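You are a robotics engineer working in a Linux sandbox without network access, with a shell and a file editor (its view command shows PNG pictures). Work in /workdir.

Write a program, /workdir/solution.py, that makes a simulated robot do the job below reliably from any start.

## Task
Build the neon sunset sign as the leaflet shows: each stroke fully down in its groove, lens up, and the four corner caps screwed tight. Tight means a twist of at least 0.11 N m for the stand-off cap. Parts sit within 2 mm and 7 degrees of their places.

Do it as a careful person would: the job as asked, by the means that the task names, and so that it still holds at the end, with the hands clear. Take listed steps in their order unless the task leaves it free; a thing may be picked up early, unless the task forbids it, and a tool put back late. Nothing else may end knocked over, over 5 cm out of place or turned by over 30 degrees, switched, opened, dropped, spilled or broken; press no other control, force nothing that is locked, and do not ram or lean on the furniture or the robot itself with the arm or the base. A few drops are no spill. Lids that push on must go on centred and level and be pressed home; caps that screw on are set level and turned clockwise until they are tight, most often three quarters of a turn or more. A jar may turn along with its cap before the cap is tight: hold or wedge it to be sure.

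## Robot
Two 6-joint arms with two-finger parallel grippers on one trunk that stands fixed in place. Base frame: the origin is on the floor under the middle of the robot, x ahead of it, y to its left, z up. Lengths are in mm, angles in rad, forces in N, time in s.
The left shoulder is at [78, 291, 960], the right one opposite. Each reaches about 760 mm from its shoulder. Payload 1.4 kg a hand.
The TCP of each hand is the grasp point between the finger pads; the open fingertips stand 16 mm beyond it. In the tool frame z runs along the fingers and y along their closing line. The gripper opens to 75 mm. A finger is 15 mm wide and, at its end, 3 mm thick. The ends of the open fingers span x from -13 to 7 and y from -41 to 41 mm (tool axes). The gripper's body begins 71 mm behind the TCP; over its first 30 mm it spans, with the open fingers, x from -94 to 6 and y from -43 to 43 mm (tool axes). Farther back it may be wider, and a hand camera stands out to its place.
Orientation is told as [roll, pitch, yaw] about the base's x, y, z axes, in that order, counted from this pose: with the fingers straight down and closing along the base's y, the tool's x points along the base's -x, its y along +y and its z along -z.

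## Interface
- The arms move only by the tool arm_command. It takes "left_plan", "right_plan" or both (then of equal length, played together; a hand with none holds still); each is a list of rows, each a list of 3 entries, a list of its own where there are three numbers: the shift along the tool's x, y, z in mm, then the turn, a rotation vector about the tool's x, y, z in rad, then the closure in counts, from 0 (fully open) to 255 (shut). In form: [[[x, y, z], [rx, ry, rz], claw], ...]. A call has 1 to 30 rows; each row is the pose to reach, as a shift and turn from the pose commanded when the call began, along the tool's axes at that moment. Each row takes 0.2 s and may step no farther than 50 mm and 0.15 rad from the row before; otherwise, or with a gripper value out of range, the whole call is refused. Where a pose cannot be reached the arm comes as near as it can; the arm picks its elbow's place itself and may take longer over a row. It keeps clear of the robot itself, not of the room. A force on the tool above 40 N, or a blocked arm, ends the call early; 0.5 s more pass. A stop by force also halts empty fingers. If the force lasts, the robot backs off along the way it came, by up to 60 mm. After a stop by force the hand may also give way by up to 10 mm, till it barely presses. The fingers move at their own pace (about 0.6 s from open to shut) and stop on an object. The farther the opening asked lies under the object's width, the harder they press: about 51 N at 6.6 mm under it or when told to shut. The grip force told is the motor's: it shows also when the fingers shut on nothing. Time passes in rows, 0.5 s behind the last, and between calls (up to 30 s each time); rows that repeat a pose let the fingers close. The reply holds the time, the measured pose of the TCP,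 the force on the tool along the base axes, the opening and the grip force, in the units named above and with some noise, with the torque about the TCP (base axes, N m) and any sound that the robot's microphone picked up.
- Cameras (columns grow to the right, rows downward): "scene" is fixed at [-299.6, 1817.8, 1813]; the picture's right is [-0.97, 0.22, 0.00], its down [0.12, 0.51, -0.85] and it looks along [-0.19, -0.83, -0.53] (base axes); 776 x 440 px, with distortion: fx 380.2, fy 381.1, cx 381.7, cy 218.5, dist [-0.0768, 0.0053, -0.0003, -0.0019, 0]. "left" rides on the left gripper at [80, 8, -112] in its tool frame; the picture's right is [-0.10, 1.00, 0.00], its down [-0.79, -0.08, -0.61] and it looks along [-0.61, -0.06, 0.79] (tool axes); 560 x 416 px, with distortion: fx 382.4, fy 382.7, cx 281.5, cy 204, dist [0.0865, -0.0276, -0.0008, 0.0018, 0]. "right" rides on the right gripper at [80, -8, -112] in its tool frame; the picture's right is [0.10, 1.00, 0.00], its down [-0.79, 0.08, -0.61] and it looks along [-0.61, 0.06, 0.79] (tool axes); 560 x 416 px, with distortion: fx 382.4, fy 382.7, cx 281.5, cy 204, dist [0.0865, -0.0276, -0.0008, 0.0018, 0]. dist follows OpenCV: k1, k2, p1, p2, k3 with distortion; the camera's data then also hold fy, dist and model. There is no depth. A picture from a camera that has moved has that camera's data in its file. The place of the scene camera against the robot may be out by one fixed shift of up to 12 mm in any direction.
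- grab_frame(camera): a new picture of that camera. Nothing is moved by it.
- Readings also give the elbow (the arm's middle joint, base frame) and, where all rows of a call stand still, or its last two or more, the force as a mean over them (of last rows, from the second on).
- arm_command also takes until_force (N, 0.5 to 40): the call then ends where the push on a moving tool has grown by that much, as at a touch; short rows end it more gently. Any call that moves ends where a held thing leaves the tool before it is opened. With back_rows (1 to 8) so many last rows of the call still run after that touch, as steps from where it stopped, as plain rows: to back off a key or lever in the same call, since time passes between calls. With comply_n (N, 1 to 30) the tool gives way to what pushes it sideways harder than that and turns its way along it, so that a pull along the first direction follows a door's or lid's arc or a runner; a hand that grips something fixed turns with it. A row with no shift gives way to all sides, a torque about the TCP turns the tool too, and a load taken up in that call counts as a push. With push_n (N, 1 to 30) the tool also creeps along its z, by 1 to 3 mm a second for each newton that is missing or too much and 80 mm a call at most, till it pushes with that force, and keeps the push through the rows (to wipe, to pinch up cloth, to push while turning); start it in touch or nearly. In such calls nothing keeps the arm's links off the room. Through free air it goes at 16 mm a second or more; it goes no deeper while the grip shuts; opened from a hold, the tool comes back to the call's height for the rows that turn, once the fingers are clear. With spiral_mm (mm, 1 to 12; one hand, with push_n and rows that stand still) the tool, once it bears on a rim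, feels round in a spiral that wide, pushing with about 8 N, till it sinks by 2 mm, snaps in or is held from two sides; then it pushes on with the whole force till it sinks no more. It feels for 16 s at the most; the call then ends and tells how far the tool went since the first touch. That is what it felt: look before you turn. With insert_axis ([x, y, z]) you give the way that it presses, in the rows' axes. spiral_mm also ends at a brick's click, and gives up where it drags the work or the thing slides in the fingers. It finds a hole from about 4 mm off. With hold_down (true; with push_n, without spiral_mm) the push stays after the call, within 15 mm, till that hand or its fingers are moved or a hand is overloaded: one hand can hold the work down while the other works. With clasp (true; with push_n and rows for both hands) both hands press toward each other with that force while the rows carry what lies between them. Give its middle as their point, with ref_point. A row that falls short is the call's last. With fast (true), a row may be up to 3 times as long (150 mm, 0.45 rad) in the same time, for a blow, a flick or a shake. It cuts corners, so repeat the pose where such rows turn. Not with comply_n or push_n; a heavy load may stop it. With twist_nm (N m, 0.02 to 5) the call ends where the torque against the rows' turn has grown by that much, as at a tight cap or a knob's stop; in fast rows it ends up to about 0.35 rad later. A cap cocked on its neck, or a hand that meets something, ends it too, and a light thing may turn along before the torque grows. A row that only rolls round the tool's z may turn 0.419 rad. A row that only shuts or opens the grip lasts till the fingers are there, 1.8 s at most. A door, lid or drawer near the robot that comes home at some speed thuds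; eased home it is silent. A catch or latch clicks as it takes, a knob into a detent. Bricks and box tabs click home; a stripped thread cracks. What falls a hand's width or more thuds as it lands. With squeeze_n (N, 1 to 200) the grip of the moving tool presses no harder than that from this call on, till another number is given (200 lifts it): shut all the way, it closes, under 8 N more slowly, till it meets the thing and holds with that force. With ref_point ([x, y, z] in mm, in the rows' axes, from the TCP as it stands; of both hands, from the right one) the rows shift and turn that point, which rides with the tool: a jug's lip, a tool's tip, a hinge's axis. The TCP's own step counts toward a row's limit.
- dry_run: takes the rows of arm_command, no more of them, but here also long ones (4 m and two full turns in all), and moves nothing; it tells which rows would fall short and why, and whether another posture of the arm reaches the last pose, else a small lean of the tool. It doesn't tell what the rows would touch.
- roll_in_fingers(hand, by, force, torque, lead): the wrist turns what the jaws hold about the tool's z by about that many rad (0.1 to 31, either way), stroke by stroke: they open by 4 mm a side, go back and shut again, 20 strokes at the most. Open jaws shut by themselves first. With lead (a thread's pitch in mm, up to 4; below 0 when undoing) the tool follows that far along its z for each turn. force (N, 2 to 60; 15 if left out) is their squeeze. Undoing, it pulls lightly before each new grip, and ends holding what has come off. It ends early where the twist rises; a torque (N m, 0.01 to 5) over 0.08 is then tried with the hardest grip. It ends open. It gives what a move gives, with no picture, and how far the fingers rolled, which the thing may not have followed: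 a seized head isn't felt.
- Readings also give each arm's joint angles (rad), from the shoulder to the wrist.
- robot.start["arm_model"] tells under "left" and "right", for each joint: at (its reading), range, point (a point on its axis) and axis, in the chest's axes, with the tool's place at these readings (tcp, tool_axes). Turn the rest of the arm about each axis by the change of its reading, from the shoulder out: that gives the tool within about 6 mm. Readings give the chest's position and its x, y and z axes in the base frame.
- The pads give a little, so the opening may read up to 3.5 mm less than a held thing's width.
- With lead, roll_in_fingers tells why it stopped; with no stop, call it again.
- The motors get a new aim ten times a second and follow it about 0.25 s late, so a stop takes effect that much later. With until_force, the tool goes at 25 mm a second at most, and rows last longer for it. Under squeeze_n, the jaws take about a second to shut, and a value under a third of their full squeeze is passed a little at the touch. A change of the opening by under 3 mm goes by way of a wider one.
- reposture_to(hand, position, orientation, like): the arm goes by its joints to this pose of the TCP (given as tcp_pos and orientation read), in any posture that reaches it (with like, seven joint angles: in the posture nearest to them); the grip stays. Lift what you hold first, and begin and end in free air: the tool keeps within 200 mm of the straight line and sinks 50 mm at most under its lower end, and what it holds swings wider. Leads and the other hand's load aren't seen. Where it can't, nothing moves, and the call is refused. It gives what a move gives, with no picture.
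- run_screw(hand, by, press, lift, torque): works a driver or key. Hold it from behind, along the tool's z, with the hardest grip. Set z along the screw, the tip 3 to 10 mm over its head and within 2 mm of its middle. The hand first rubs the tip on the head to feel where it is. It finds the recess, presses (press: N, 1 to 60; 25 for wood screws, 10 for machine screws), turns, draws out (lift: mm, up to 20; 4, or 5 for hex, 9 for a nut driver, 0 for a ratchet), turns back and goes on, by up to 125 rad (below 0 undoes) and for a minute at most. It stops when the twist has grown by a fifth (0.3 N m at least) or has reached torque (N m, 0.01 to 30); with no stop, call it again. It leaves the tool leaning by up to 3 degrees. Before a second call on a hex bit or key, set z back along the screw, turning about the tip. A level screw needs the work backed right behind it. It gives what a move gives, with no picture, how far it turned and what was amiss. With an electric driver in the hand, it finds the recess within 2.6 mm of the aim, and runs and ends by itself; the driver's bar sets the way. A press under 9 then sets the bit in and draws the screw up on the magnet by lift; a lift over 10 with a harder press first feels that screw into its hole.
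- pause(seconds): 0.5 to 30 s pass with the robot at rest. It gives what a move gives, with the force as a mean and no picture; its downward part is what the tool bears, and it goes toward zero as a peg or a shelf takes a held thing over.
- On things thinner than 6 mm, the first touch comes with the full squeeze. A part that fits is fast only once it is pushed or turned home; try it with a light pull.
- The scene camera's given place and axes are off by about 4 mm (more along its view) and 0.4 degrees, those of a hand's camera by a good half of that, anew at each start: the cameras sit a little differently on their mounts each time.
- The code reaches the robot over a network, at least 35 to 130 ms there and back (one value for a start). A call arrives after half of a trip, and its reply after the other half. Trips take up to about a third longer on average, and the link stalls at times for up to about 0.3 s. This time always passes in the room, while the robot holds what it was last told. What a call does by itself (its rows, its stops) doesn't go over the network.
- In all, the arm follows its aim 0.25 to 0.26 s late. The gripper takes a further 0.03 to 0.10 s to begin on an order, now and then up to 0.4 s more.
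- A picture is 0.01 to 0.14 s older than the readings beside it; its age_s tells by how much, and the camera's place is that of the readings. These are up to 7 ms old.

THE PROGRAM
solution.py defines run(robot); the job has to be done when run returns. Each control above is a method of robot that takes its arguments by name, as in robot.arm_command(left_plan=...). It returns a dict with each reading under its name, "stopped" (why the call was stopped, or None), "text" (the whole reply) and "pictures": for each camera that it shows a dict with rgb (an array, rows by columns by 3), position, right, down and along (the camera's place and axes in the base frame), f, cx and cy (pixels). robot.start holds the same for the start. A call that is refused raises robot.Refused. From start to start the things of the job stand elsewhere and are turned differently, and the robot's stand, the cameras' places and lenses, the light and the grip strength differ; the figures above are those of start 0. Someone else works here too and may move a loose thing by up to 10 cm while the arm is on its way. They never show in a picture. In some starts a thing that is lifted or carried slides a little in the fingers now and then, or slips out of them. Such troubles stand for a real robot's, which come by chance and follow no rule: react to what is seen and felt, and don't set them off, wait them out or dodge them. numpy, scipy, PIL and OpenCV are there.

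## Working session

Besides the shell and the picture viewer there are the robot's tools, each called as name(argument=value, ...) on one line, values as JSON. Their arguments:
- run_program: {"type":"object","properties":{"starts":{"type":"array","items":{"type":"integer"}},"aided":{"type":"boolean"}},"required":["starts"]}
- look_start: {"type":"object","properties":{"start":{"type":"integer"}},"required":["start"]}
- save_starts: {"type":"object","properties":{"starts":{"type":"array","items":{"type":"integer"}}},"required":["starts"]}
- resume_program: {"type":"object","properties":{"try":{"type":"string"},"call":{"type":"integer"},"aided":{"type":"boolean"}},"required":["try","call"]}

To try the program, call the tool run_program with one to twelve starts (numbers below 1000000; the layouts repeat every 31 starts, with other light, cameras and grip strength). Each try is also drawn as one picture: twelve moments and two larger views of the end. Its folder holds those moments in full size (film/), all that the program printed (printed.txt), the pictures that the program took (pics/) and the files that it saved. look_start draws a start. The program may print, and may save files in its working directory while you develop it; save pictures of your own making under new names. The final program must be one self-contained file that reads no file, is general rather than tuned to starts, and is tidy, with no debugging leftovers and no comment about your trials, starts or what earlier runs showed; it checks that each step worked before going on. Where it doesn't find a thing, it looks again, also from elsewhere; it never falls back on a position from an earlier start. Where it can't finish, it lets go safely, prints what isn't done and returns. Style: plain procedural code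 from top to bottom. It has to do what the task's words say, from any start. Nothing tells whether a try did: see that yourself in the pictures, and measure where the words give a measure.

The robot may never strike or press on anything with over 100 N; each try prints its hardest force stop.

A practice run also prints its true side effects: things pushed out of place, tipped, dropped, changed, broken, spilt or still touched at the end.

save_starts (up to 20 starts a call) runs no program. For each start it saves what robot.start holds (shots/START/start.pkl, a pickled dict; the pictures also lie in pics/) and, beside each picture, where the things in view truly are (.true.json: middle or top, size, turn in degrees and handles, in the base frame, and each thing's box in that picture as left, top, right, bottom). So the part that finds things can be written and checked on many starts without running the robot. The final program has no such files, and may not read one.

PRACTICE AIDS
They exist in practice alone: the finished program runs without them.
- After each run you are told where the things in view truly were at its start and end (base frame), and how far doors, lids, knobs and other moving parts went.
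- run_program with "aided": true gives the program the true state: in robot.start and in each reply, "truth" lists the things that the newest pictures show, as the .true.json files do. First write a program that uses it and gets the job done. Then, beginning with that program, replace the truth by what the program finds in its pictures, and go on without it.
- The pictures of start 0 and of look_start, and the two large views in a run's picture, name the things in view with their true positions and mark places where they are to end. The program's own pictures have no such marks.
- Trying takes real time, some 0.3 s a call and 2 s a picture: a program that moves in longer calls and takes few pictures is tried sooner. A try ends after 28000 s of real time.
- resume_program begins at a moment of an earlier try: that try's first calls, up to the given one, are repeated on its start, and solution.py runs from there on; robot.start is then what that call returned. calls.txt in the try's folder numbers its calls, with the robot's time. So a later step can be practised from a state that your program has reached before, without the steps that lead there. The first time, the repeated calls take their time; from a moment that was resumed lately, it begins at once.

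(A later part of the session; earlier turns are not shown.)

```bash
cd /workdir/dev; cat src/p5_plan.py
```

```text
# ---------------------------------------------------------------- the map of the table

MAP_ORIGIN, MAP_CELL, MAP_SHAPE = np.array([100.0, -800.0]), 2.0, (800, 450)
MAP_POINTS = np.dstack([*np.meshgrid(MAP_ORIGIN[0] + MAP_CELL * np.arange(MAP_SHAPE[1]),
                                     MAP_ORIGIN[1] + MAP_CELL * np.arange(MAP_SHAPE[0])),
                        np.full(MAP_SHAPE, TABLE_Z)])
LEAFLET_HEIGHT, LEAFLET_SLOPE, LEAFLET_DEPTH, CLUTTER_HEIGHT = 265.0, 2.0, 200.0, 45.0
# On the map the arms' plate is higher than it is, since a camera right over it would see nothing.
PLATE = np.float32(np.where((MAP_POINTS[..., 0] < PLATE_FRONT - 25) & (np.abs(MAP_POINTS[..., 1]) < PLATE_HALF_WIDTH),
                            PLATE_TOP + 48, TABLE_Z))


def cells_of(points):
    return (points[..., :2] - MAP_ORIGIN) / MAP_CELL


def disc(radius):
    size = 2 * round(radius / MAP_CELL) + 1
    return cv2.getStructuringElement(cv2.MORPH_ELLIPSE, (size, size))


def board_footprint(board, margin=0.0):
    mask = np.zeros(MAP_SHAPE, np.uint8)
    corners = (BOARD_HALF + margin) * np.sign(STUDS)
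    fill_hull(mask, cells_of(apply(board, np.c_[corners, np.zeros(4)])))
    return mask


def map_table(views):
    """Finds the table's top and what stands on it for good: the leaflet and other clutter."""
    seen, wood, white = np.zeros((3,) + MAP_SHAPE, np.float32)
    for view in views:
        eye, pixels = view['camera'][:3, 3], project(view, MAP_POINTS)
        shown = at_pixels(view['free'], pixels) & (norm(MAP_POINTS[..., :2] - eye[:2]) < 2.2 * (eye[2] - TABLE_Z))
        shown &= (MAP_POINTS - eye) @ view['camera'][:3, 2] > 0
        seen += shown
        wood += shown & at_pixels(colour_mask(view, 'wood'), pixels)
        white += shown & at_pixels(colour_mask(view, 'white'), pixels)
    bare = cv2.morphologyEx(np.uint8(wood > 0), cv2.MORPH_OPEN, disc(12))
    table = np.zeros(MAP_SHAPE, np.uint8)
    fill_hull(table, np.argwhere(bare)[:, ::-1])
    hidden = np.uint8((seen > 0) & (wood == 0) & (MAP_POINTS[..., 0] > PLATE_FRONT + 50))
    hidden &= 1 - board_footprint(WORLD['board'], 10)
    hidden = cv2.morphologyEx(cv2.morphologyEx(hidden, cv2.MORPH_CLOSE, disc(3)) & table, cv2.MORPH_OPEN, disc(18))
    heights = np.float32(CLUTTER_HEIGHT * hidden)
    count, labels = cv2.connectedComponents(hidden)
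    for label in range(1, count):
        patch = labels == label
        if white[patch].sum() > 0.3 * seen[patch].sum() and patch.any(1).sum() * MAP_CELL > 150:
            behind = MAP_CELL * (np.arange(MAP_SHAPE[1]) - patch.argmax(1)[:, None])
            page = patch.any(1)[:, None] & (behind >= 0) & (behind < LEAFLET_DEPTH)
            heights[page] = np.minimum(20 + LEAFLET_SLOPE * behind[page], LEAFLET_HEIGHT)
    WORLD['fixtures'] = np.maximum(PLATE, TABLE_Z + cv2.dilate(heights, disc(4)))
    WORLD['table'] = table
    WORLD['unseen'] = np.uint8(seen == 0) & table


def draw_thing(heights, kind, T):
    points = apply(T, MESHES[kind])
    corners, top = np.int32(np.rint(cells_of(points) * 16)), float(points[..., 2].max())
    for near, far in zip(corners, corners[1:]):
        cv2.fillConvexPoly(heights, cv2.convexHull(np.vstack([near, far])), top, shift=4)


def height_maps(without=()):
    """The heights of all that stands on the table: as they are, and widened for coarse checks."""
    board = WORLD['board']
    heights = np.maximum(WORLD['fixtures'], np.float32(BOARD_Z * board_footprint(board, 1)))
    for groove in WORLD['filled']:
        draw_thing(heights, GROOVES[groove][0], board @ seat_of(groove))
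    for stud, place in enumerate(STUDS):
        radius, top = (CAP_RADIUS, CAP_HEIGHT + 4) if stud in WORLD['capped'] else (3, STUD_HEIGHT)
        cell = np.rint(cells_of(apply(board, [*place, 0]))).astype(int)
        cv2.circle(heights, cell.tolist(), round(radius / MAP_CELL), BOARD_Z + top, -1)
    for thing in WORLD['things']:
        if not any(thing is other for other in without):
            draw_thing(heights, thing['kind'], thing['pose'])
    return heights, cv2.dilate(heights, disc(8))


def box_points(low, high, spacing):
    """Points on the surface of a box."""
    runs = [np.linspace(a, b, max(2, math.ceil((b - a) / spacing) + 1)) for a, b in zip(low, high)]
    grid = np.stack(np.meshgrid(*runs, indexing='ij'), -1).reshape(-1, 3)
    return grid[(np.isclose(grid, low) | np.isclose(grid, high)).any(1)]


def hand_points(hand, width):
    """Points on the hand at this opening: close together on the fingers' ends, sparse elsewhere."""
    def sections(levels, spacing):
        points = []
        for z in levels:
            front, back, thick = (np.interp(-z, -FINGER[:, 0], FINGER[:, k]) for k in (1, 2, 3))
            points += [(x, side * (width / 2 + y), z) for x in np.linspace(back, front, int((front - back) / spacing) + 2)
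                       for y in (0, thick + 1) for side in (1, -1)]
        return np.array(points)

    y = 8 * SIDE[hand]
    return sections((16, 12, 7, 1, -6), 5), np.vstack([
        sections((-25, -45, -65), 25), box_points((-94, -50, -105), (8, 50, -71), 25),
        box_points((-80, -36, -200), (-8, 36, -130), 36), box_points((75, y - 13, -134), (100, y + 13, -108), 13),
        [(30, y, -110), (55, y, -112)]])


def clearance(maps, poses, points):
    """How high the hand stays, at the least, over all that is under it at these poses."""
    gaps = []
    for heights, cloud, margin in zip(maps, points, (0, 4)):
        places = cloud @ np.swapaxes(poses[..., :3, :3], -1, -2) + poses[..., None, :3, 3]
        cells = np.rint(cells_of(places)).astype(int)
        under = heights[np.clip(cells[..., 1], 0, MAP_SHAPE[0] - 1), np.clip(cells[..., 0], 0, MAP_SHAPE[1] - 1)]
        gaps.append((places[..., 2] - under).min(-1) - margin)
    return np.minimum(*gaps)


# ---------------------------------------------------------------- getting about

CARRY_Z = 816.0


def within_reach(hand, T):
    """The pose T, drawn toward the shoulder and leant as far as is needed to reach it."""
    inward = unit((SHOULDER[hand] - T[:3, 3]) * [1, 1, 0])
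    for _ in range(20):
        if min(true_joints(hand, T)[2], readings_for(hand, T)[2]) > 0.43:
            break
        T = shifted(T, 6 * inward)
    joints = readings_for(hand, T)
    allowed = np.clip(joints, JOINT_LOW + 0.03, JOINT_HIGH - 0.03)
    return T if np.array_equal(joints, allowed) else true_pose(hand, allowed)


def aloft(hand, T, level=CARRY_Z):
    """The pose T with the fingertips raised to at least this level."""
    return within_reach(hand, raised(T, max(0.0, level - apply(T, TIP)[2])))


def drawn_in(hand, T, distance):
    outward = (T[:3, 3] - SHOULDER[hand]) * [1, 1, 0]
    return shifted(T, -unit(outward) * np.clip(norm(outward) - 330, 0, distance))


def travel(hand, goal, claw=None):
    """Goes up, over and down to the goal, round the leaflet if that is in the way."""
    maps, (fine, coarse), held = height_maps(), hand_points(hand, 40), ARM[hand]['held']
    if held:
        fine = np.vstack([fine, apply(held['grip'], MESHES[held['kind']][::2, ::5].reshape(-1, 3))])
    wide = cv2.dilate(maps[1], disc(18))
    start, end = aloft(hand, aim(hand)), aloft(hand, goal)
    if ARM[hand]['adrift']:
        drive(hand, [start])
        anchor(hand)
    ways = []
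    for back, lift in ((0, 0), (0, 30), (60, 0), (130, 10), (220, 30)):
        stops = [start] + [within_reach(hand, raised(drawn_in(hand, T, back), lift)) for T in (start, end)
                           if back or lift] + [end]
        path = np.array([start] + [T for A, B in zip(stops, stops[1:]) for T in swing(hand, A, B)])
        path = np.array([within_reach(hand, T) for T in path])
        poses = np.concatenate([path, (path[1:] + path[:-1]) / 2])
        risk = (np.clip(12 - clearance((wide, wide), poses, (fine, coarse)), 0, 30).sum()
                + 20 * np.clip(8 - clearance(maps, poses, (fine, coarse)), 0, 30).sum())
        ways.append((risk + 15 * len(ways), len(ways), list(path)))
        if min(ways)[0] < 15 * len(ways):
            break
    return drive(hand, min(ways)[2] + [blend(end, goal, 0.7), goal], claw)


def mirrored_pose(hand, x, y, z, heading, tilt):
    """A pose of the left hand, with its angles in degrees, or its mirror image for the right hand."""
    return tool_pose((x, y * SIDE[hand], z), math.radians(heading) * SIDE[hand], math.radians(tilt))


def park(hand):
    rest = mirrored_pose(hand, 232, 380, 930, 25, 5)
    return norm((tool(hand) - rest)[:3, 3]) < 30 or travel(hand, rest)


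def view_pose(hand, point, distance, roll=0, tilt=0, side=0, maps=None):
    """A pose from which the camera sees this point well, or None; angles are in degrees."""
    heading = math.atan2(point[1] - SHOULDER[hand][1], point[0] - SHOULDER[hand][0])
    for lean in np.radians(tilt + np.array([0, 10, -10, 20, -20, 30])):
        T = pose(turn=(0, 0, heading)) @ pose(turn=(0, -lean, 0)) @ pose(turn=(math.radians(side), 0, 0))
        T[:3, :3] = T[:3, :3] @ pose(turn=(0, 0, math.radians(roll)))[:3, :3] @ FINGERS_DOWN
        sight = T[:3, :3] @ [-math.sin(0.45), 0, math.cos(0.45)]
        T = shifted(T, np.array(point) - sight * distance - T[:3, :3] @ MOUNT[hand][:3, 3])
        if ease(hand, T) > 0.03 and clearance(maps or height_maps(), T, hand_points(hand, 40)) > 15:
            return T
    return None


# ---------------------------------------------------------------- grasps

TILTS = np.radians([-32, -24, -16, -8, 0, 8, 15, 22, 29, 35, 41, 46, 50])
GRIP_HEIGHT = 5.2
PICK_ROOM, RELEASE_ROOM = 11.0, 6.0
# Closing jaws turn a stroke that lies askew between them: degrees, added opening and cost.
SKEWS = [(0, 0, 0), (22, 10, 2.0), (-22, 10, 2.0), (42, 22, 4.0), (-42, 22, 4.0)]


def hold_at(place, yaw, tilt):
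    """The TCP's pose for holding a thing whose foot is at this place."""
    return tool_pose(np.add(place, (0, 0, GRIP_HEIGHT + 5.5 * abs(math.sin(tilt)))), yaw, tilt)


def grasp_table(kind):
    """All grasps of an upright thing: the TCP's poses in its frame, their places, widths and costs."""
    if kind == 'cap':
        holds = [((0, 0), yaw, 2 * CAP_RADIUS, 0) for yaw in np.radians(np.arange(0, 180, 15))]
    else:
        length = line_length(kind)
        distances = length / 2 + 6 * np.arange(-int((length / 2 - 7) / 6), int((length / 2 - 7) / 6) + 1)
        places, tangents = along_line(kind, distances)
        bends = norm(along_line(kind, distances + 6)[1] - along_line(kind, distances - 6)[1])
        off_middle = norm(places - MESHES[kind][:, 5, :2].mean(0))
        holds = [(place, math.atan2(tangent[1], tangent[0]), 8.0, off / 25 + bend)
                 for place, tangent, bend, off in zip(places, tangents, bends, off_middle - off_middle.min()) if bend < 0.38]
        if kind == 'ray':
            holds.append(((0, 0), math.pi / 2, length - 1, 1.0))
    grasps = [(hold_at((*place, 0), yaw + flip, tilt), (*place, 0), width, cost + ((tilt - 0.1) / 0.55) ** 2)
              for place, yaw, width, cost in holds for flip in (0, math.pi) for tilt in TILTS]
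    return dict(zip(('pose', 'place', 'width', 'cost'), map(np.array, zip(*grasps))))


def fallen_table():
    """The grasps of a fallen ray, with the costs of turning it upright from each; its lens lies toward y."""
    length = line_length('ray') - 1
    turning = {(1, -32): 0.0, (1, -28): 1.5, (-1, 46): 2.0, (-1, 50): 2.5}
    grasps = [(hold_at((0, 1, -2.8), side * math.pi / 2, math.radians(tilt)), length, tilt, turning.get((side, tilt), np.inf))
              for side in (1, -1) for tilt in (-28, *np.rint(np.degrees(TILTS)))]
    grasps += [(hold_at((0, 0, -3.6), yaw, tilt), STROKE_HEIGHT, math.degrees(tilt), np.inf) for yaw in (0, math.pi) for tilt in TILTS]
    poses, widths, tilts, righting = map(np.array, zip(*grasps))
    return {'pose': poses, 'place': np.zeros((len(poses), 3)), 'width': widths, 'righting': righting,
            'cost': (tilts / 45) ** 2 + 2 * (widths < length)}


GRASPS = {**{kind: grasp_table(kind) for kind in KINDS}, 'fallen ray': fallen_table()}


def reach_costs(hand, poses):
    """How awkward these poses are for an arm; inf where it can't reach them."""
    slack = ease(hand, poses)
    return np.where(slack > 0, 0.12 / (np.maximum(slack, 0) + 0.05), np.inf)


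def pose_costs(hand, poses, openings, maps):
    """The costs of having the hand at these poses with these openings; inf where it can't be."""
    costs = reach_costs(hand, poses)
    for opening in np.unique(openings):
        chosen = np.isfinite(costs) & (openings == opening)
        if chosen.any():
            fits = clearance(maps, poses[chosen], hand_points(hand, opening)) > 1
            roomy = clearance(maps, poses[chosen], hand_points(hand, opening + 6)) > 1
            costs[chosen] += np.where(fits, 0.6 * ~roomy, np.inf)
    return costs


def new_thing(kind, T, askew=False):
    """A loose thing; one that may not stand level is askew, and troubles mark grasps that failed."""
    return {'kind': kind, 'pose': T, 'askew': askew, 'moves': 0,
            'troubles': {hand: np.zeros(len(GRASPS[kind]['cost'])) for hand in HANDS}}


def blame(thing, hand, grasp):
    """Makes a grasp, and those like it, less likely to be chosen again."""
    axes = GRASPS[thing['kind']]['pose'][:, :3, :3]
    thing['troubles'][hand] += 1.5 * np.exp(-((axes - axes[grasp]) ** 2).sum((1, 2)) / 0.3)
    thing['troubles'][hand][grasp] += 1.5


def skewed(kind, grasp, degrees):
    return turned(GRASPS[kind]['pose'][grasp], (0, 0, math.radians(degrees)), GRASPS[kind]['place'][grasp])


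def pick_costs(hand, thing, maps):
    """For each grasp the cost of picking a thing up with it, and the number of the skew it takes."""
    table, costs = GRASPS[thing['kind']], []
    for degrees, wider, extra in SKEWS:
        holds = np.array([skewed(thing['kind'], grasp, degrees) for grasp in range(len(table['pose']))])
        costs.append(extra + table['cost'] + thing['troubles'][hand] + np.where((table['width'] > 8) & (degrees != 0), np.inf, 0)
                     + pose_costs(hand, thing['pose'] @ holds, table['width'] + PICK_ROOM + wider, maps))
        if np.isfinite(costs[0]).any():
            break
    return np.min(costs, 0), np.argmin(costs, 0)


# ---------------------------------------------------------------- ways into the grooves

# A stroke goes in with one corner of an end first: its pitch and roll for that, and their cost.
LEAD_TILTS = [(math.radians(9), math.radians(14), 0.0), (math.radians(6), math.radians(7), 1.5)]
FOOT_HALF_WIDTH = PROFILE[0, 0]


def leads_of(kind):
    """The ends that can go in first, as frames with x out of the stroke, each with the side that dips."""
    line, leads = MESHES[kind][:, 5, :2], []
    for end, before in ((0, 1), (-1, -2)):
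        frame = flat_pose(*line[end], 0, math.atan2(*(line[end] - line[before])[::-1]))
        rest = apply(inverse(frame), MESHES[kind][:, 5] * [1, 1, 0])
        leads += [{'frame': frame, 'side': side} for side in (1, -1)
                  if (-rest @ [0.16, 0.25 * side, 0] >= 0.11 * norm(rest) - 0.01).all()]
    return leads


LEADS = {kind: leads_of(kind) for kind in LINES}


def led_in(way, place, share=1.0, yaw=0.0):
    """A stroke's pose on its way into a groove, with its lead at a place counted from the groove's mouth."""
    turn = share * np.array([-way['side'] * way['roll'], way['pitch'], 0])
    lift = GROOVE_DEPTH + FOOT_HALF_WIDTH * abs(turn[0])
    return (WORLD['board'] @ way['seat'] @ way['frame'] @ pose(np.add(place, (0, 0, lift)), (0, 0, yaw))
            @ pose(turn=turn) @ inverse(way['frame']))


def ways_into(groove):
    kind, seat = GROOVES[groove][0], seat_of(groove)
    seats = [seat, seat @ pose(turn=(0, 0, math.pi))] if kind in REVERSIBLE else [seat]
    return [dict(lead, seat=seat, pitch=pitch, roll=roll, cost=cost)
            for seat in seats for lead in LEADS[kind] for pitch, roll, cost in LEAD_TILTS]


def pressing_costs(hand, poses, openings, maps):
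    """As pose_costs; an arm that is nearly straight has no feeling, and a camera that is low has no view."""
    lowness = np.arccos(-(poses @ MOUNT[hand])[..., 2, 2])
    return (pose_costs(hand, poses, openings, maps) + 12 * np.maximum(1.0 - readings_for(hand, poses)[..., 2], 0)
            + 12 * np.maximum(lowness - 1.2, 0))


def way_costs(hand, groove, grasps, maps):
    """The costs of each way into a groove (rows) with each of these grasps (columns)."""
    table, costs = GRASPS[GROOVES[groove][0]], []
    holds, widths = table['pose'][grasps], table['width'][grasps]
    for way in ways_into(groove):
        level = pressing_costs(hand, led_in(way, (0, 0, -2), 0) @ holds, widths + RELEASE_ROOM, maps)
        tilted = pressing_costs(hand, led_in(way, (-3, 0, 0)) @ holds, widths + 4, maps)
        lever = norm((holds @ [*TIP, 1])[:, :2] - way['frame'][:2, 3])
        costs.append(way['cost'] + np.maximum(level, tilted) + lever / 40)
    return np.array(costs)


def groove_costs(hand, groove, maps):
    """For each grasp, the cost of setting a stroke into its groove with it."""
    return way_costs(hand, groove, slice(None), maps).min(0)


# ---------------------------------------------------------------- ways onto the studs

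def stud_place(stud):
    return apply(WORLD['board'], [*STUDS[stud], 0])


def turning_way(hand, stud, maps):
    """The tool's tilt, middle heading and sweep with which a hand turns a stud's cap best; or None."""
    place = stud_place(stud)
    yaws = math.atan2(*(place - SHOULDER[hand])[1::-1]) + np.radians(np.arange(-120, 121, 4))
    ways = []
    for tilt in TILTS[TILTS >= 0]:
        poses = np.array([hold_at(place + [0, 0, 3], yaw, tilt) for yaw in yaws])
        fine = (ease(hand, poses) > 0.04) & (clearance(maps, poses, hand_points(hand, 2 * CAP_RADIUS + 8)) > 1)
        edges = np.nonzero(np.diff(np.r_[0, fine, 0]))[0]
        for first, last in zip(yaws[edges[::2]], yaws[edges[1::2] - 1]):
            ways.append({'tilt': tilt, 'middle': (first + last) / 2, 'sweep': min(last - first, 2.6)})
    best = max(ways, key=lambda way: way['sweep'] - 0.4 * way['tilt'], default=None)
    return best if best and best['sweep'] > 0.3 else None


def heading_of(T):
    """The heading that a tool with a level closing line leans along."""
    return np.arctan2(-T[..., 0, 1], T[..., 1, 1])


def stud_costs(hand, stud, maps):
    """For each grasp, the cost of setting a cap onto a stud with it."""
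    table, way = GRASPS['cap'], turning_way(hand, stud, maps)
    if way is None:
        return np.full(len(table['cost']), np.inf)
    caps = np.array([flat_pose(*stud_place(stud) + [0, 0, 5], way['middle'] - own) for own in heading_of(table['pose'])])
    return pose_costs(hand, caps @ table['pose'], table['width'] + RELEASE_ROOM, maps) + 3 / way['sweep']


# ---------------------------------------------------------------- plans

def free_places(kind, maps, avoid=None):
    """Poses at which a thing can be set down on the open table, and how cramped each one is."""
    free = WORLD['table'] & (1 - WORLD['unseen']) & np.uint8(maps[0] <= TABLE_Z)
    room = MAP_CELL * cv2.distanceTransform(free if avoid is None else free & (1 - avoid), cv2.DIST_L2, 5)
    spots = MAP_POINTS[::12, ::12][(room[::12, ::12] > 12) & (MAP_POINTS[::12, ::12, 0] > PLATE_FRONT + 80)]
    spots = spots[np.argsort(np.max([norm(spots - SHOULDER[hand]) for hand in HANDS], 0))][:260]
    yaws = [0] if kind == 'cap' else np.radians(np.arange(0, 360, 20))
    poses = np.array([flat_pose(*spot, yaw) for spot in spots for yaw in yaws]).reshape(-1, 4, 4)
    outline = MESHES[kind][0] if kind == 'cap' else MESHES[kind][:, [1, 5, 9]].reshape(-1, 3)
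    cells = np.rint(cells_of(outline @ np.swapaxes(poses[:, :3, :3], 1, 2) + poses[:, None, :3, 3])).astype(int)
    least = room[np.clip(cells[..., 1], 0, MAP_SHAPE[0] - 1), np.clip(cells[..., 0], 0, MAP_SHAPE[1] - 1)].min(1)
    return poses[least > 20], 25 / np.minimum(least[least > 20], 45)


def best_legs(kind, places, costs, maps=None):
    """For each place the cheapest of both hands' few best grasps there: costs, hands and grasps."""
    table, legs = GRASPS[kind], []
    for hand in HANDS:
        for grasp in np.argsort(costs[hand])[:12]:
            if np.isfinite(costs[hand][grasp]):
                poses = places @ table['pose'][grasp]
                there = (reach_costs(hand, poses) if maps is None else
                         pose_costs(hand, poses, np.full(len(poses), table['width'][grasp] + PICK_ROOM), maps))
                legs.append((costs[hand][grasp] + there, hand, grasp))
    if not legs:
        return np.full(len(places), np.inf), None, None
    totals, hands, grasps = map(np.array, zip(*legs))
    return totals.min(0), hands[totals.argmin(0)], grasps[totals.argmin(0)]


def staging_plan(thing, first, second, avoid=None):
    """The best place on the table between a first and a second grasp, by their costs for each hand."""
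    kind, maps = thing['kind'], height_maps(without=[thing])
    places, cramped = free_places(kind, maps, avoid)
    if not len(places):
        return None
    rough = cramped + sum(best_legs(kind, places, costs)[0] for costs in (first, second))
    chosen = np.argsort(rough)[:300]
    there, hands, grasps = best_legs(kind, places[chosen], first, maps)
    onward = best_legs(kind, places[chosen], second, maps)[0]
    best = np.argmin(cramped[chosen] + there + onward)
    if not np.isfinite(there[best] + onward[best]):
        return None
    return {'cost': there[best] + onward[best], 'onward': onward[best], 'hand': str(hands[best]),
            'grasp': grasps[best], 'place': places[chosen[best]]}


def plan_for(things, finish):
    """The next move for one of these things: to its goal, or to a place from where it can get there."""
    kind, maps, plans, picks = things[0]['kind'], height_maps(), [], []
    for thing in things:
        picks.append({hand: pick_costs(hand, thing, maps) for hand in HANDS})
        for hand, (costs, skews) in picks[-1].items():
            total = costs + finish[hand] + (np.inf if thing['askew'] else 0)
            plans.append({'cost': total.min(), 'thing': thing, 'hand': hand, 'grasp': total.argmin(),
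                          'skew': skews[total.argmin()]})
    best = min(plans, key=lambda plan: plan['cost'])
    onward = {hand: finish[hand] + GRASPS[kind]['cost'] for hand in HANDS}
    if best['cost'] < min(costs.min() for costs in onward.values()) + 3.5 + 3 * best['thing']['moves']:
        return best
    staged = []
    for thing, pick in zip(things, picks):
        plan = staging_plan(thing, {hand: pick[hand][0] for hand in HANDS}, onward)
        if plan and plan['onward'] < best['cost'] - 2:
            staged.append(dict(plan, thing=thing, skew=pick[plan['hand']][1][plan['grasp']]))
    return min(staged, key=lambda plan: plan['cost'], default=best if np.isfinite(best['cost']) else None)
```

```bash
cd /workdir/dev; cat src/p6_survey.py src/p7_a_look.py src/p7_b_handle.py
```

```text
# ---------------------------------------------------------------- the survey

# Place, heading and tilt of the left hand for views of the whole table; the right hand mirrors them.
SURVEY = [(228, 335, 975, 60, 10), (228, 280, 945, 40, -10), (228, 445, 945, -20, 0), (228, 335, 945, -40, 0),
          (170, 170, 945, -50, 10), (315, 140, 955, -32, 10), (422, 108, 945, -28, 14), (468, 225, 975, 0, 20),
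          (420, 335, 975, 20, 20), (420, 335, 975, 60, 10)]
KIT = {**{kind: sum(groove[0] == kind for groove in GROOVES) for kind in LINES}, 'cap': len(STUDS)}
# Distance, roll, tilt, sideways lean and the place looked at, for the calibration's views of the board.
BOARD_VIEWS = [(280, -85, 25, 0, 0, 40), (200, -45, 15, -15, -40, 60), (200, 0, 35, 0, 30, -40),
               (220, 20, -5, 0, -60, 70), (270, 45, 25, 15, 0, 0), (220, 90, 20, 0, 0, 60), (180, -15, 10, 0, -40, 90)]


def begin(robot):
    WORLD.clear()
    WORLD.update(robot=robot, board=flat_pose(-900, 0, BOARD_Z, 0), filled=set(), capped=set(), tight=set(),
                 things=[], fixtures=PLATE, searches=0)
    for hand in HANDS:
        ARM[hand] = {'errors': np.zeros(len(ERROR_SPREAD)), 'sights': [], 'claw': 0, 'adrift': False, 'held': None,
                     'wood': np.array([166.0, 138.0, 99.0])}
        if hand in robot.start['pictures']:
            learn_wood(hand, robot.start['pictures'][hand]['rgb'])
    take_readings(robot.start)
    for hand in HANDS:
        ARM[hand]['aim'] = ARM[hand]['read']


def refreshed(view):
    """The view with its camera's pose by the newest calibration."""
    view['camera'] = true_pose(view['hand'], view['joints']) @ true_mount(view['hand'])
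    view['free'] = free_of_hand(view)
    return view


def board_known():
    return WORLD['board'][0, 3] > 0


def sight_board(view):
    """Looks for the board in a view, and adds what is seen of it to the calibration."""
    board = WORLD['board']
    if board_known():
        fit = search_board(refreshed(view), board[:2, 3], 60, yaw_of(board) + np.radians(np.arange(-15, 16, 3)))
    else:
        fit = search_board(refreshed(view), (500, 0), 270, np.radians(np.arange(0, 360, 4)))
    if fit and fit['hits'] > (80 if board_known() else 150):
        if not board_known():
            WORLD['board'] = levelled(view['camera'] @ fit['relative'], BOARD_Z)
        record_board(view, fit)
        calibrate()
    log('board', view['hand'], fit and (fit['hits'], round(fit['share'], 2)), WORLD['board'][:2, 3])  #DBG


def levelled(T, level):
    return flat_pose(T[0, 3], T[1, 3], level, yaw_of(T))


def off_board(view):
    """A test for places on the table that the board doesn't hide in this view."""
    def test(place):
        seen = apply(inverse(WORLD['board']), on_level(view, project(view, place), BOARD_Z)[0])
        return (np.abs(seen[:2]) > BOARD_HALF).any()
    return test


def on_open_table(place):
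    cell = np.rint(cells_of(place)).astype(int)
    return at_pixels(WORLD['table'], cell) and not at_pixels(WORLD['fixtures'] > TABLE_Z + 42, cell)


def sightings(views):
    """The loose things in these views; each as a list of its sightings, the best one first."""
    def line_of(fit):
        return apply(fit['pose'], MESHES[fit['kind']].mean(1))[:, :2]

    fits, groups = [], []
    for view in views:
        beside_board = off_board(view)
        for fit in find_things(view, KINDS, where=lambda place: on_open_table(place) and beside_board(place)):
            fits.append(dict(fit, view=view))
    for fit in sorted(fits, key=lambda fit: -fit['score']):
        same = [group for group in groups if group[0]['kind'] == fit['kind']]
        group = next((group for group in same if norm((group[0]['pose'] - fit['pose'])[:2, 3]) < 22), None)
        if group:
            group.append(fit)
        elif (fit['score'] > 0.5 and len(same) < KIT[fit['kind']]
              and all(norm(line_of(fit)[:, None] - line_of(other)).min() > 9 for other, *_ in groups)):
            groups.append([fit])
    return groups


def survey():
    """Finds the board, calibrates both arms on it, and finds all that lies on the table; False without a board."""
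    views = []
    for hand in HANDS:
        park(hand)
    for hand in HANDS:
        for spot in SURVEY:
            travel(hand, mirrored_pose(hand, *spot), SHUT)
            views.append(look(hand))
            if spot[1] < 200:
                sight_board(views[-1])
        for distance, roll, tilt, side, x, y in BOARD_VIEWS if board_known() else []:
            s = SIDE[hand]
            T = view_pose(hand, WORLD['board'][:3, 3] + [x, y * s, 0], distance, roll * s, tilt, side * s)
            if T is not None and travel(hand, T):
                views.append(look(hand))
                sight_board(views[-1])
        park(hand)
    if not board_known():
        return False
    map_table([refreshed(view) for view in views])
    groups = sightings(views)
    marks = []
    for number, group in enumerate(groups):
        for fit in group:
            if fit['score'] > 0.62 and fit['sight'] > 0.9:
                view, middle = fit['view'], apply(fit['pose'], [0, 0, CAP_HEIGHT if fit['kind'] == 'cap' else 8])
                marks.append({'hand': view['hand'], 'joints': view['joints'], 'thing': number,
                              'line': apply(inverse(view['camera']), middle), 'height': middle[2]})
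    calibrate(marks)
    WORLD['things'] = [new_thing(group[0]['kind'], levelled(group[0]['pose'], TABLE_Z)) for group in groups]
    log('things', sorted((g[0]['kind'], g[0]['pose'][:2, 3].round().tolist(), round(float(g[0]['score']), 2), len(g)) for g in groups))  #DBG
    log('errors', *[ARM[h]['errors'] / ERROR_SPREAD for h in HANDS])  #DBG
    return True

# ---------------------------------------------------------------- looking again

def known(kind):
    return [thing for thing in WORLD['things'] if thing['kind'] == kind]


def forget(thing):
    WORLD['things'] = [other for other in WORLD['things'] if other is not thing]


def nearer_hand(point):
    return min(HANDS, key=lambda hand: norm(point - SHOULDER[hand]))


def visit(hand, T):
    """A view from this pose, with the other arm out of the way."""
    park(OTHER[hand])
    travel(hand, T, SHUT)
    return look(hand)


def views_of(point, distance, first=None):
    """Views of a point, one after the other, from ever other sides."""
    first = first or nearer_hand(point)
    for hand, roll, tilt in ((first, 0, 0), (first, 60, 10), (OTHER[first], 0, 10), (first, -60, 10)):
        T = view_pose(hand, point, distance, roll * SIDE[hand], tilt)
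        if T is not None:
            yield visit(hand, T)


def close_views(hand, T, degrees):
    """Close views of a thing at the pose T from about these directions in its frame, then from farther off."""
    maps, poses = height_maps(), []
    for off in np.radians([0, 25, -25, 50, -50]):
        for yaw in yaw_of(T) + np.radians(degrees) + off:
            for tilt in np.radians([15, 25, 33]):
                at = tool_pose(T[:3, 3] + [-12 * math.cos(yaw), -12 * math.sin(yaw), 62], yaw, tilt)
                if ease(hand, at) > 0.03 and clearance(maps, at, hand_points(hand, 50)) > 15:
                    poses.append((3 * abs(off) + norm(turn_of(inverse(tool(hand)) @ at)), yaw, at))
                    break
    while poses:
        _, yaw, at = min(poses, key=lambda entry: entry[0])
        poses = [entry for entry in poses if abs(wrap(entry[1] - yaw)) > 0.6]
        park(OTHER[hand])
        travel(hand, at, claw_for(50))
        yield look(hand)
    yield from views_of(T[:3, 3], 220)


def loose_pixels(view):
    """The free pixels less those of the strokes and caps that are in place."""
    board, mask = WORLD['board'], view['free'].copy()
    for groove in WORLD['filled']:
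        mask[silhouette(view, GROOVES[groove][0], board @ seat_of(groove), 3) > 0] = 0
    for stud in WORLD['capped']:
        mask[silhouette(view, 'cap', pose(stud_place(stud) + [0, 0, 2]), 5) > 0] = 0
    return mask


def without_grooves(view, mask):
    """A mask less the empty grooves, whose floors look like white strokes."""
    mask = mask.copy()
    for groove, (kind, *_) in enumerate(GROOVES):
        pixels = project(view, apply(WORLD['board'] @ seat_of(groove), MESHES[kind][:, [1, 9]] + [0, 0, 1]))
        if groove not in WORLD['filled'] and at_pixels(view['free'], pixels).any():
            cv2.polylines(mask, [np.int32(pixels[:, 0]), np.int32(pixels[:, 1])], False, 0, 3)
            cv2.fillPoly(mask, [np.int32(np.vstack([pixels[:, 0], pixels[::-1, 1]]))], 0)
    return mask


def take_in(view, kind):
    """Notes a thing of this kind that the view shows and that isn't known yet; True if there is one."""
    mask, beside_board = loose_pixels(view), off_board(view)
    loose = dict(view, free=without_grooves(view, mask) if COLOUR_OF[kind] == 'white' else mask)
    kinds = [other for other, colour in COLOUR_OF.items() if colour == COLOUR_OF[kind]]
    wanted = kinds if COLOUR_OF[kind] == 'yellow' else [kind]
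    fits = (find_things(loose, kinds, TABLE_Z, lambda place: on_open_table(place) and beside_board(place))
            + find_things(loose, kinds, BOARD_Z, lambda place: not beside_board(place)))
    log('  take_in', kind, [(f['kind'], f['pose'][:3, 3].round().tolist(), round(float(f['score']), 2)) for f in fits])  #DBG
    new = [fit for fit in fits if fit['kind'] in wanted and fit['score'] > 0.42
           and all(norm((fit['pose'] - thing['pose'])[:2, 3]) > 13 for other in wanted for thing in known(other))]
    if new:
        fit = max(new, key=lambda fit: fit['score'])
        on_board = fit['pose'][2, 3] > TABLE_Z + 15
        WORLD['things'].append(new_thing(fit['kind'], levelled(fit['pose'], BOARD_Z if on_board else TABLE_Z), on_board))
    return bool(new)


def search(kind, near):
    """Looks for a missing thing, first near a place and then all over the table."""
    log('SEARCH', kind, near)  #DBG
    if any(take_in(view, kind) for view in views_of(near, 270)):
        return True
    locate_board()
    WORLD['searches'] += 1
    aside = (0, 0, 0, 9 * (WORLD['searches'] % 3 - 1), 0)
    poses = [(hand, within_reach(hand, mirrored_pose(hand, *np.add(spot, aside)))) for hand in HANDS for spot in SURVEY]
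    poses.sort(key=lambda entry: (entry[0] != nearer_hand(near), norm(entry[1][:2, 3] - near[:2]) // 150))
    return any(take_in(visit(hand, T), kind) for hand, T in poses)


def see_board(view, near, hidden=0):
    """Measures where the board lies as this hand sees it in this posture; False if it isn't seen."""
    board, about = WORLD['board'], pose((near[0], near[1], BOARD_Z))
    view = dict(view, free=view['free'] & (1 - hidden))
    fit = fit_board(view, inverse(view['camera']) @ board,
                    stiffness=stiffness_about(board, about, (3, 3, 1.0, 0.004, 0.004, 0.02)))
    if fit:  #DBG
        d = inverse(about) @ view['camera'] @ fit['relative'] @ inverse(board) @ about  #DBG
        log('  board', d[:3, 3], np.degrees(turn_of(d)), fit['hits'], fit['share'])  #DBG
    if not fit or fit['hits'] < 30 or fit['share'] < 0.52:
        return False
    WORLD['board'] = view['camera'] @ fit['relative']
    return True


def locate_board(hand=None):
    """Finds the board anew, from views of the whole of it; False if it isn't found."""
    board = WORLD['board']
    for count, view in enumerate(views_of(board[:3, 3], 280, hand)):
        view = dict(view, free=view['free'] & (1 - held_pixels(view)))
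        fit = search_board(view, board[:2, 3], 135, yaw_of(board) + np.radians(np.arange(-45, 46, 3)) * (1 + count // 2))
        T = fit and view['camera'] @ fit['relative']
        log('  locate', fit and (fit['hits'], round(float(fit['share']), 2), T[:3, 3].round(1).tolist(), round(math.degrees(yaw_of(T)), 1), round(lean_of(T), 1)), true_board())  #DBG
        if fit and fit['hits'] > 130 and abs(T[2, 3] - BOARD_Z) < 8 and lean_of(T) < 3:
            WORLD['board'] = levelled(T, BOARD_Z)
            return True
    return False


# ---------------------------------------------------------------- picking up and putting down

def holding(hand):
    held = ARM[hand]['held']
    return held is not None and -4.5 < ARM[hand]['width'] - GRASPS[held['kind']]['width'][held['grasp']] < 3


def held_pose(hand):
    return tool(hand) @ ARM[hand]['held']['grip']


def held_pixels(view):
    held = ARM[view['hand']]['held']
    return silhouette(view, held['kind'], held_pose(view['hand']), 4) if held else 0


def close_spread(thing):
    return np.diag(1 / np.square([30, 30, 1.5 if thing['askew'] else 0.7, 0.003, 0.003, 0.001 if thing['kind'] == 'cap' else 1.0]))


def refit(view, thing, reaches=(10, 7, 5, 3, 2)):
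    """Corrects a thing's pose from close by; False if it isn't there as it was thought to be."""
    kind, T = thing['kind'], thing['pose']
    fit = fit_thing(view, kind, T, close_spread(thing), reaches)
    if fit:  #DBG
        log('  refit', kind, (fit['pose'] - T)[:3, 3], math.degrees(wrap(yaw_of(fit['pose']) - yaw_of(T))), fit['hits'], fit['share'], fit['miss'])  #DBG
    if not fit or fit['share'] < 0.35:
        return thing['askew'] and overlap(view, kind, T)[0] > 0.35
    if COLOUR_OF[kind] == 'yellow' and fit['miss'] > 0.6 and not thing['askew']:
        rival = ray_fit(view, 'fallen ray' if kind == 'ray' else 'ray', fit['pose'], close_spread(thing))
        if rival and rival['miss'] < fit['miss'] - 0.2:
            return False
    thing['pose'] = fit['pose']
    return True


WALLS = {kind: stroke_mesh(kind, np.array([(side, z) for side in (4, -4) for z in (4, 6, 8, 10, 11)]), 0.5).reshape(-1, 3)
         for kind in LINES}


def squared_up(kind, grip, width):
    """A thing's pose in the tool's frame once the closing pads have turned and centred it."""
    if kind not in WALLS:
        return shifted(grip, (0, -grip[1, 3], 0))
    for _ in range(2):
        x, y, z = apply(grip, WALLS[kind]).T
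        touched = (z < TIP[2]) & (x < FINGER[0, 1]) & (x > np.interp(-z, -FINGER[:, 0], FINGER[:, 2])) & (np.abs(y) < width / 2 + 8)
        if touched.sum() > 3:
            points = np.c_[x, y, z][touched]
            turns = [turned(np.eye(4), angle * grip[:3, 2], points.mean(0)) for angle in np.radians(np.arange(-12, 12.1, 0.25))]
            turn = min(turns, key=lambda turn: np.ptp(apply(turn, points)[:, 1]))
            across = apply(turn, points)[:, 1]
            grip = shifted(turn @ grip, (0, -(across.max() + across.min()) / 2, 0))
    return grip


def see_grip(view):
    """Measures how the held thing lies in the fingers; False if it has slid there too far for that."""
    held, at = ARM[view['hand']]['held'], true_pose(view['hand'], view['joints'])
    T, pads, mesh = at @ held['taken'], at @ pose(TIP), MESHES[held['kind']]
    firm, slid = (fit_thing(view, held['kind'], T, stiffness_about(T, pads, spread), reaches) for spread, reaches in (
        ((0.2, 0.2, 0.03, 0.001, 0.001, 0.002), (5, 3, 2, 2)), ((1, 0.2, 0.3, 0.001, 0.02, 0.002), (12, 9, 6, 4, 3, 2, 2))))
    log('  grip', *[fit and ((inverse(at) @ fit['pose'] - held['taken'])[:3, 3].round(1).tolist(), round(float(fit['share']), 2), round(float(fit['miss']), 2)) for fit in (firm, slid)])  #DBG
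    if (slid and slid['miss'] < min(firm['miss'] - 0.35 if firm else 1.0, 1.0)
            and norm(apply(slid['pose'], mesh) - apply(T, mesh)).mean() > 2.2):
        held['grip'] = held['taken'] = inverse(at) @ slid['pose']
        log('SLID')  #DBG
    elif firm and firm['share'] > 0.4:
        held['grip'] = inverse(at) @ firm['pose']
    inner = cv2.erode(silhouette(view, held['kind'], at @ held['grip']), np.ones((3, 3), np.uint8)) & view['free']
    shown = (inner & colour_mask(view, COLOUR_OF[held['kind']])).sum() / max(inner.sum(), 1)
    log('  shown', shown, held.get('shown'), 'SLIPPED' if shown <= held.get('shown', 0) - 0.35 else '')  #DBG
    return shown > held.setdefault('shown', shown) - 0.35


def let_go(hand, room):
    """Opens the fingers by this much, and wider where there is space for that, and leaves upward."""
    unload(hand)
    maps, width, held = height_maps(), ARM[hand]['width'] + room, ARM[hand]['held']
    if held:
        draw_thing(maps[0], held['kind'], held_pose(hand))
    for _ in range(3):
        width += 3 * (clearance(maps, raised(tool(hand), 4), hand_points(hand, width + 7)) > 0)
    set_grip(hand, width)
    ARM[hand]['held'] = None
    rise(hand, 38)


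def find_dropped(hand):
    """Looks for the thing that this hand has lost."""
    kind, below = ARM[hand]['held']['kind'], apply(tool(hand), TIP) * [1, 1, 0] + [0, 0, TABLE_Z + 15]
    log('DROPPED', kind, below, ARM[hand]['width'])  #DBG
    ARM[hand]['held'] = None
    set_grip(hand, ARM[hand]['width'] + PICK_ROOM)
    rise(hand, 30)
    search(kind, below)


def pick(plan):
    """Takes a thing as planned; False, with what is known brought up to date, where that fails."""
    hand, thing, grasp = plan['hand'], plan['thing'], plan['grasp']
    kind, (degrees, wider, _) = thing['kind'], SKEWS[plan['skew']]
    table, hold = GRASPS[kind], skewed(kind, grasp, degrees)
    opening = table['width'][grasp] + PICK_ROOM + wider + 6 * thing['askew']
    park(OTHER[hand])
    travel(hand, within_reach(hand, raised(thing['pose'] @ hold, 40)), claw_for(opening))
    for height, reaches, allowed in ((40, (10, 7, 5, 3, 2), 12), (15, (6, 4, 3, 2), 5)):
        if height < 40:
            settle(hand, raised(thing['pose'] @ hold, height), 3, 5, 0.03, 2)
        view, expected = look(hand), thing['pose']
        if not refit(view, thing, reaches):
            forget(thing)
            if not take_in(view, kind):
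                search(kind, expected[:3, 3])
            return False
        if norm((thing['pose'] - expected)[:3, 3]) > allowed or abs(wrap(yaw_of(thing['pose']) - yaw_of(expected))) > 0.25:
            return False
    goal = thing['pose'] @ hold
    if settle(hand, goal, 2.2, 1.2, 0.025) or norm(miss_of(hand, goal)[0] * [1, 1, 1.6]) < 4.5:
        set_grip(hand, 0, squeeze_n=200)
    grip = squared_up(kind, inverse(tool(hand)) @ goal @ inverse(table['pose'][grasp]), table['width'][grasp])
    ARM[hand]['held'] = dict(thing, grasp=grasp, grip=grip, taken=grip)
    log('closed', ARM[hand]['width'], WORLD['reply'][hand + '_grasp_force'], 'level', thing['pose'][2, 3], 'miss', miss_of(hand, goal)[0])  #DBG
    if not holding(hand):
        blame(thing, hand, grasp)
        let_go(hand, max(4, opening - ARM[hand]['width']))
        return False
    forget(thing)
    see_grip(look(hand))
    return True


def carry(hand, T):
    """Brings the held thing to the pose T; False, after a search for it, if it is lost on the way."""
    park(OTHER[hand])
    for _ in range(2):
        if travel(hand, within_reach(hand, T @ inverse(ARM[hand]['held']['grip']))) or not holding(hand):
            break
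    if not holding(hand):
        find_dropped(hand)
    return holding(hand)


def put_down(hand, place):
    """Sets the held thing down on the table."""
    held = ARM[hand]['held']
    if not carry(hand, raised(place, 9)):
        return
    see_grip(look(hand))
    goal, lag = place @ inverse(held['grip']), lag_of(hand)
    drive(hand, [pushing(hand, raised(goal, height), apply(goal, TIP), (0, 0, -force), lag)
                 for height, force in ((5, 0), (2, 0), (-1, 0.5), (-3, 1.2), (-3, 1.2))])
    log('DOWN', held['kind'], (held_pose(hand) - place)[:3, 3])  #DBG
    thing = dict(new_thing(held['kind'], levelled(held_pose(hand), TABLE_Z)), moves=held['moves'] + 1, troubles=held['troubles'])
    let_go(hand, PICK_ROOM)
    WORLD['things'].append(thing)


def any_grasp(kind):
    return {hand: GRASPS[kind]['cost'] for hand in HANDS}


def set_aside(hand, onward=None):
    """Puts the held thing on a free place, from where it can be taken by a grasp of low onward cost."""
    held = ARM[hand]['held']
    grasps = np.arange(len(GRASPS[held['kind']]['cost']))
    first = {other: np.where((grasps == held['grasp']) & (other == hand), 0, np.inf) for other in HANDS}
    plan = staging_plan(held, first, onward or any_grasp(held['kind'])) or staging_plan(held, first, first)
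    put_down(hand, plan['place'] if plan else held['pose'])


def move_away(thing, avoid):
    """Takes a thing to a place outside of an area of the map; False if no way to do that is seen."""
    maps = height_maps()
    picks = {hand: pick_costs(hand, thing, maps) for hand in HANDS}
    plan = staging_plan(thing, {hand: picks[hand][0] for hand in HANDS}, any_grasp(thing['kind']), avoid)
    log('AWAY', thing['kind'], thing['pose'][:2, 3], plan and plan['place'][:2, 3])  #DBG
    if plan and pick(dict(plan, thing=thing, skew=picks[plan['hand']][1][plan['grasp']])):
        put_down(plan['hand'], plan['place'])
    return plan is not None


def can_pick(thing, maps):
    return any(np.isfinite(pick_costs(hand, thing, maps)[0]).any() for hand in HANDS)


def clear_round(thing):
    """Moves away a neighbour that keeps the hands from a thing; False if that wouldn't help."""
    others = sorted((other for other in WORLD['things'] if other is not thing),
                    key=lambda other: norm((other['pose'] - thing['pose'])[:3, 3]))[:5]
    if not can_pick(thing, height_maps(without=others)):
        return False
    round_about = np.uint8(norm(MAP_POINTS - thing['pose'][:3, 3]) < 150)
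    others.sort(key=lambda other: not can_pick(thing, height_maps(without=[other])))
    return any(move_away(other, round_about) for other in others)


# ---------------------------------------------------------------- raking in what lies too far off

RAKE_STROKE = 75.0
# The jib's corner, with x along its long side and its foot turned back toward y.
HOOK = flat_pose(*-LINE_MIDDLES['jib'], 0, math.atan2(*-LINES['jib'][0][::-1]))


def raking_ways(hand, thing, maps):
    """For each grasp of the jib the cost of hooking it behind a thing, and the jib's pose for that."""
    table, line = GRASPS['jib'], apply(thing['pose'], MESHES[thing['kind']].mean(1)) * [1, 1, 0]
    middle, points = line.mean(0), line[3:-3:2] if len(line) > 8 else line[:1]
    outward = math.atan2(*(middle - SHOULDER[hand])[1::-1])
    entries = [(flat_pose(*point[:2], TABLE_Z + 3, outward + turn) @ pose((0.67 * aside + short, -aside, 0)) @ inverse(HOOK),
                norm(point - middle) / 25 + aside / 30 + short / 30 + abs(turn))
               for point in points for turn in np.radians([-30, -20, -10, 0, 10, 20, 30])
               for aside in (14, 18, 22, 26, 30) for short in (14, 20, 26, 32)]
    poses, penalties = map(np.array, zip(*entries))
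    outline = stroke_mesh('jib', np.array([[8.0, 0], [4, 0], [0, 0], [-4, 0], [-8, 0]])).reshape(-1, 3)
    free = clearance(maps[:1] * 2, poses, (outline, outline + [0, 0, 4])) > 1
    poses, penalties = poses[free], penalties[free]
    costs, places = np.full(len(table['cost']), np.inf), np.zeros(table['pose'].shape)
    holds = inverse(HOOK) @ table['pose']
    for grasp in np.nonzero((holds[:, 0, 3] < -45) & (holds[:, 0, 2] > 0.5) & free.any())[0]:
        total = penalties + pose_costs(hand, poses @ table['pose'][grasp], np.full(len(poses), 12), maps)
        costs[grasp], places[grasp] = total.min(), poses[total.argmin()]
    return costs, places


def rake(thing):
    """Draws a thing nearer, with the loose jib for a hook; False where that can't be done."""
    def finish(hand, _):
        return raking_ways(hand, thing, height_maps(without=known('jib')))[0] - 3

    far = min(norm((thing['pose'][:3, 3] - SHOULDER[hand])[:2]) for hand in HANDS) > 480
    if not far or thing['kind'] == 'jib' or not known('jib') or not any(np.isfinite(finish(hand, None)).any() for hand in HANDS):
        return False
    hand = fetch('jib', finish)
    if hand is None:
        return False
    held, seen = ARM[hand]['held'], thing['pose']
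    place = raking_ways(hand, thing, height_maps())[1][held['grasp']]
    log('RAKE', thing['kind'], seen[:2, 3], place[:3, 3])  #DBG
    pull = RAKE_STROKE * unit((SHOULDER[hand] - seen[:3, 3]) * [1, 1, 0])
    if carry(hand, raised(place, 24)):
        view = look(hand)
        see_grip(view)
        refit(dict(view, free=view['free'] & (1 - held_pixels(view))), thing)
        goal = shifted(place, (thing['pose'] - seen)[:3, 3]) @ inverse(held['grip'])
        settle(hand, within_reach(hand, goal), 3, 2.5, 0.03, 3)
        look(hand)  #DBG
        lag = lag_of(hand)
        drive(hand, [pushing(hand, shifted(goal, share * pull), goal[:3, 3], np.zeros(3), lag)
                     for share in np.linspace(0.1, 1, 10)])
        look(hand)  #DBG
        drive(hand, [shifted(aim(hand), -0.08 * pull)])
        rise(hand, 35)
        thing['pose'] = shifted(thing['pose'], 0.8 * pull)
        set_aside(hand)
        forget(thing)
        search(thing['kind'], thing['pose'][:3, 3])
    return True
```

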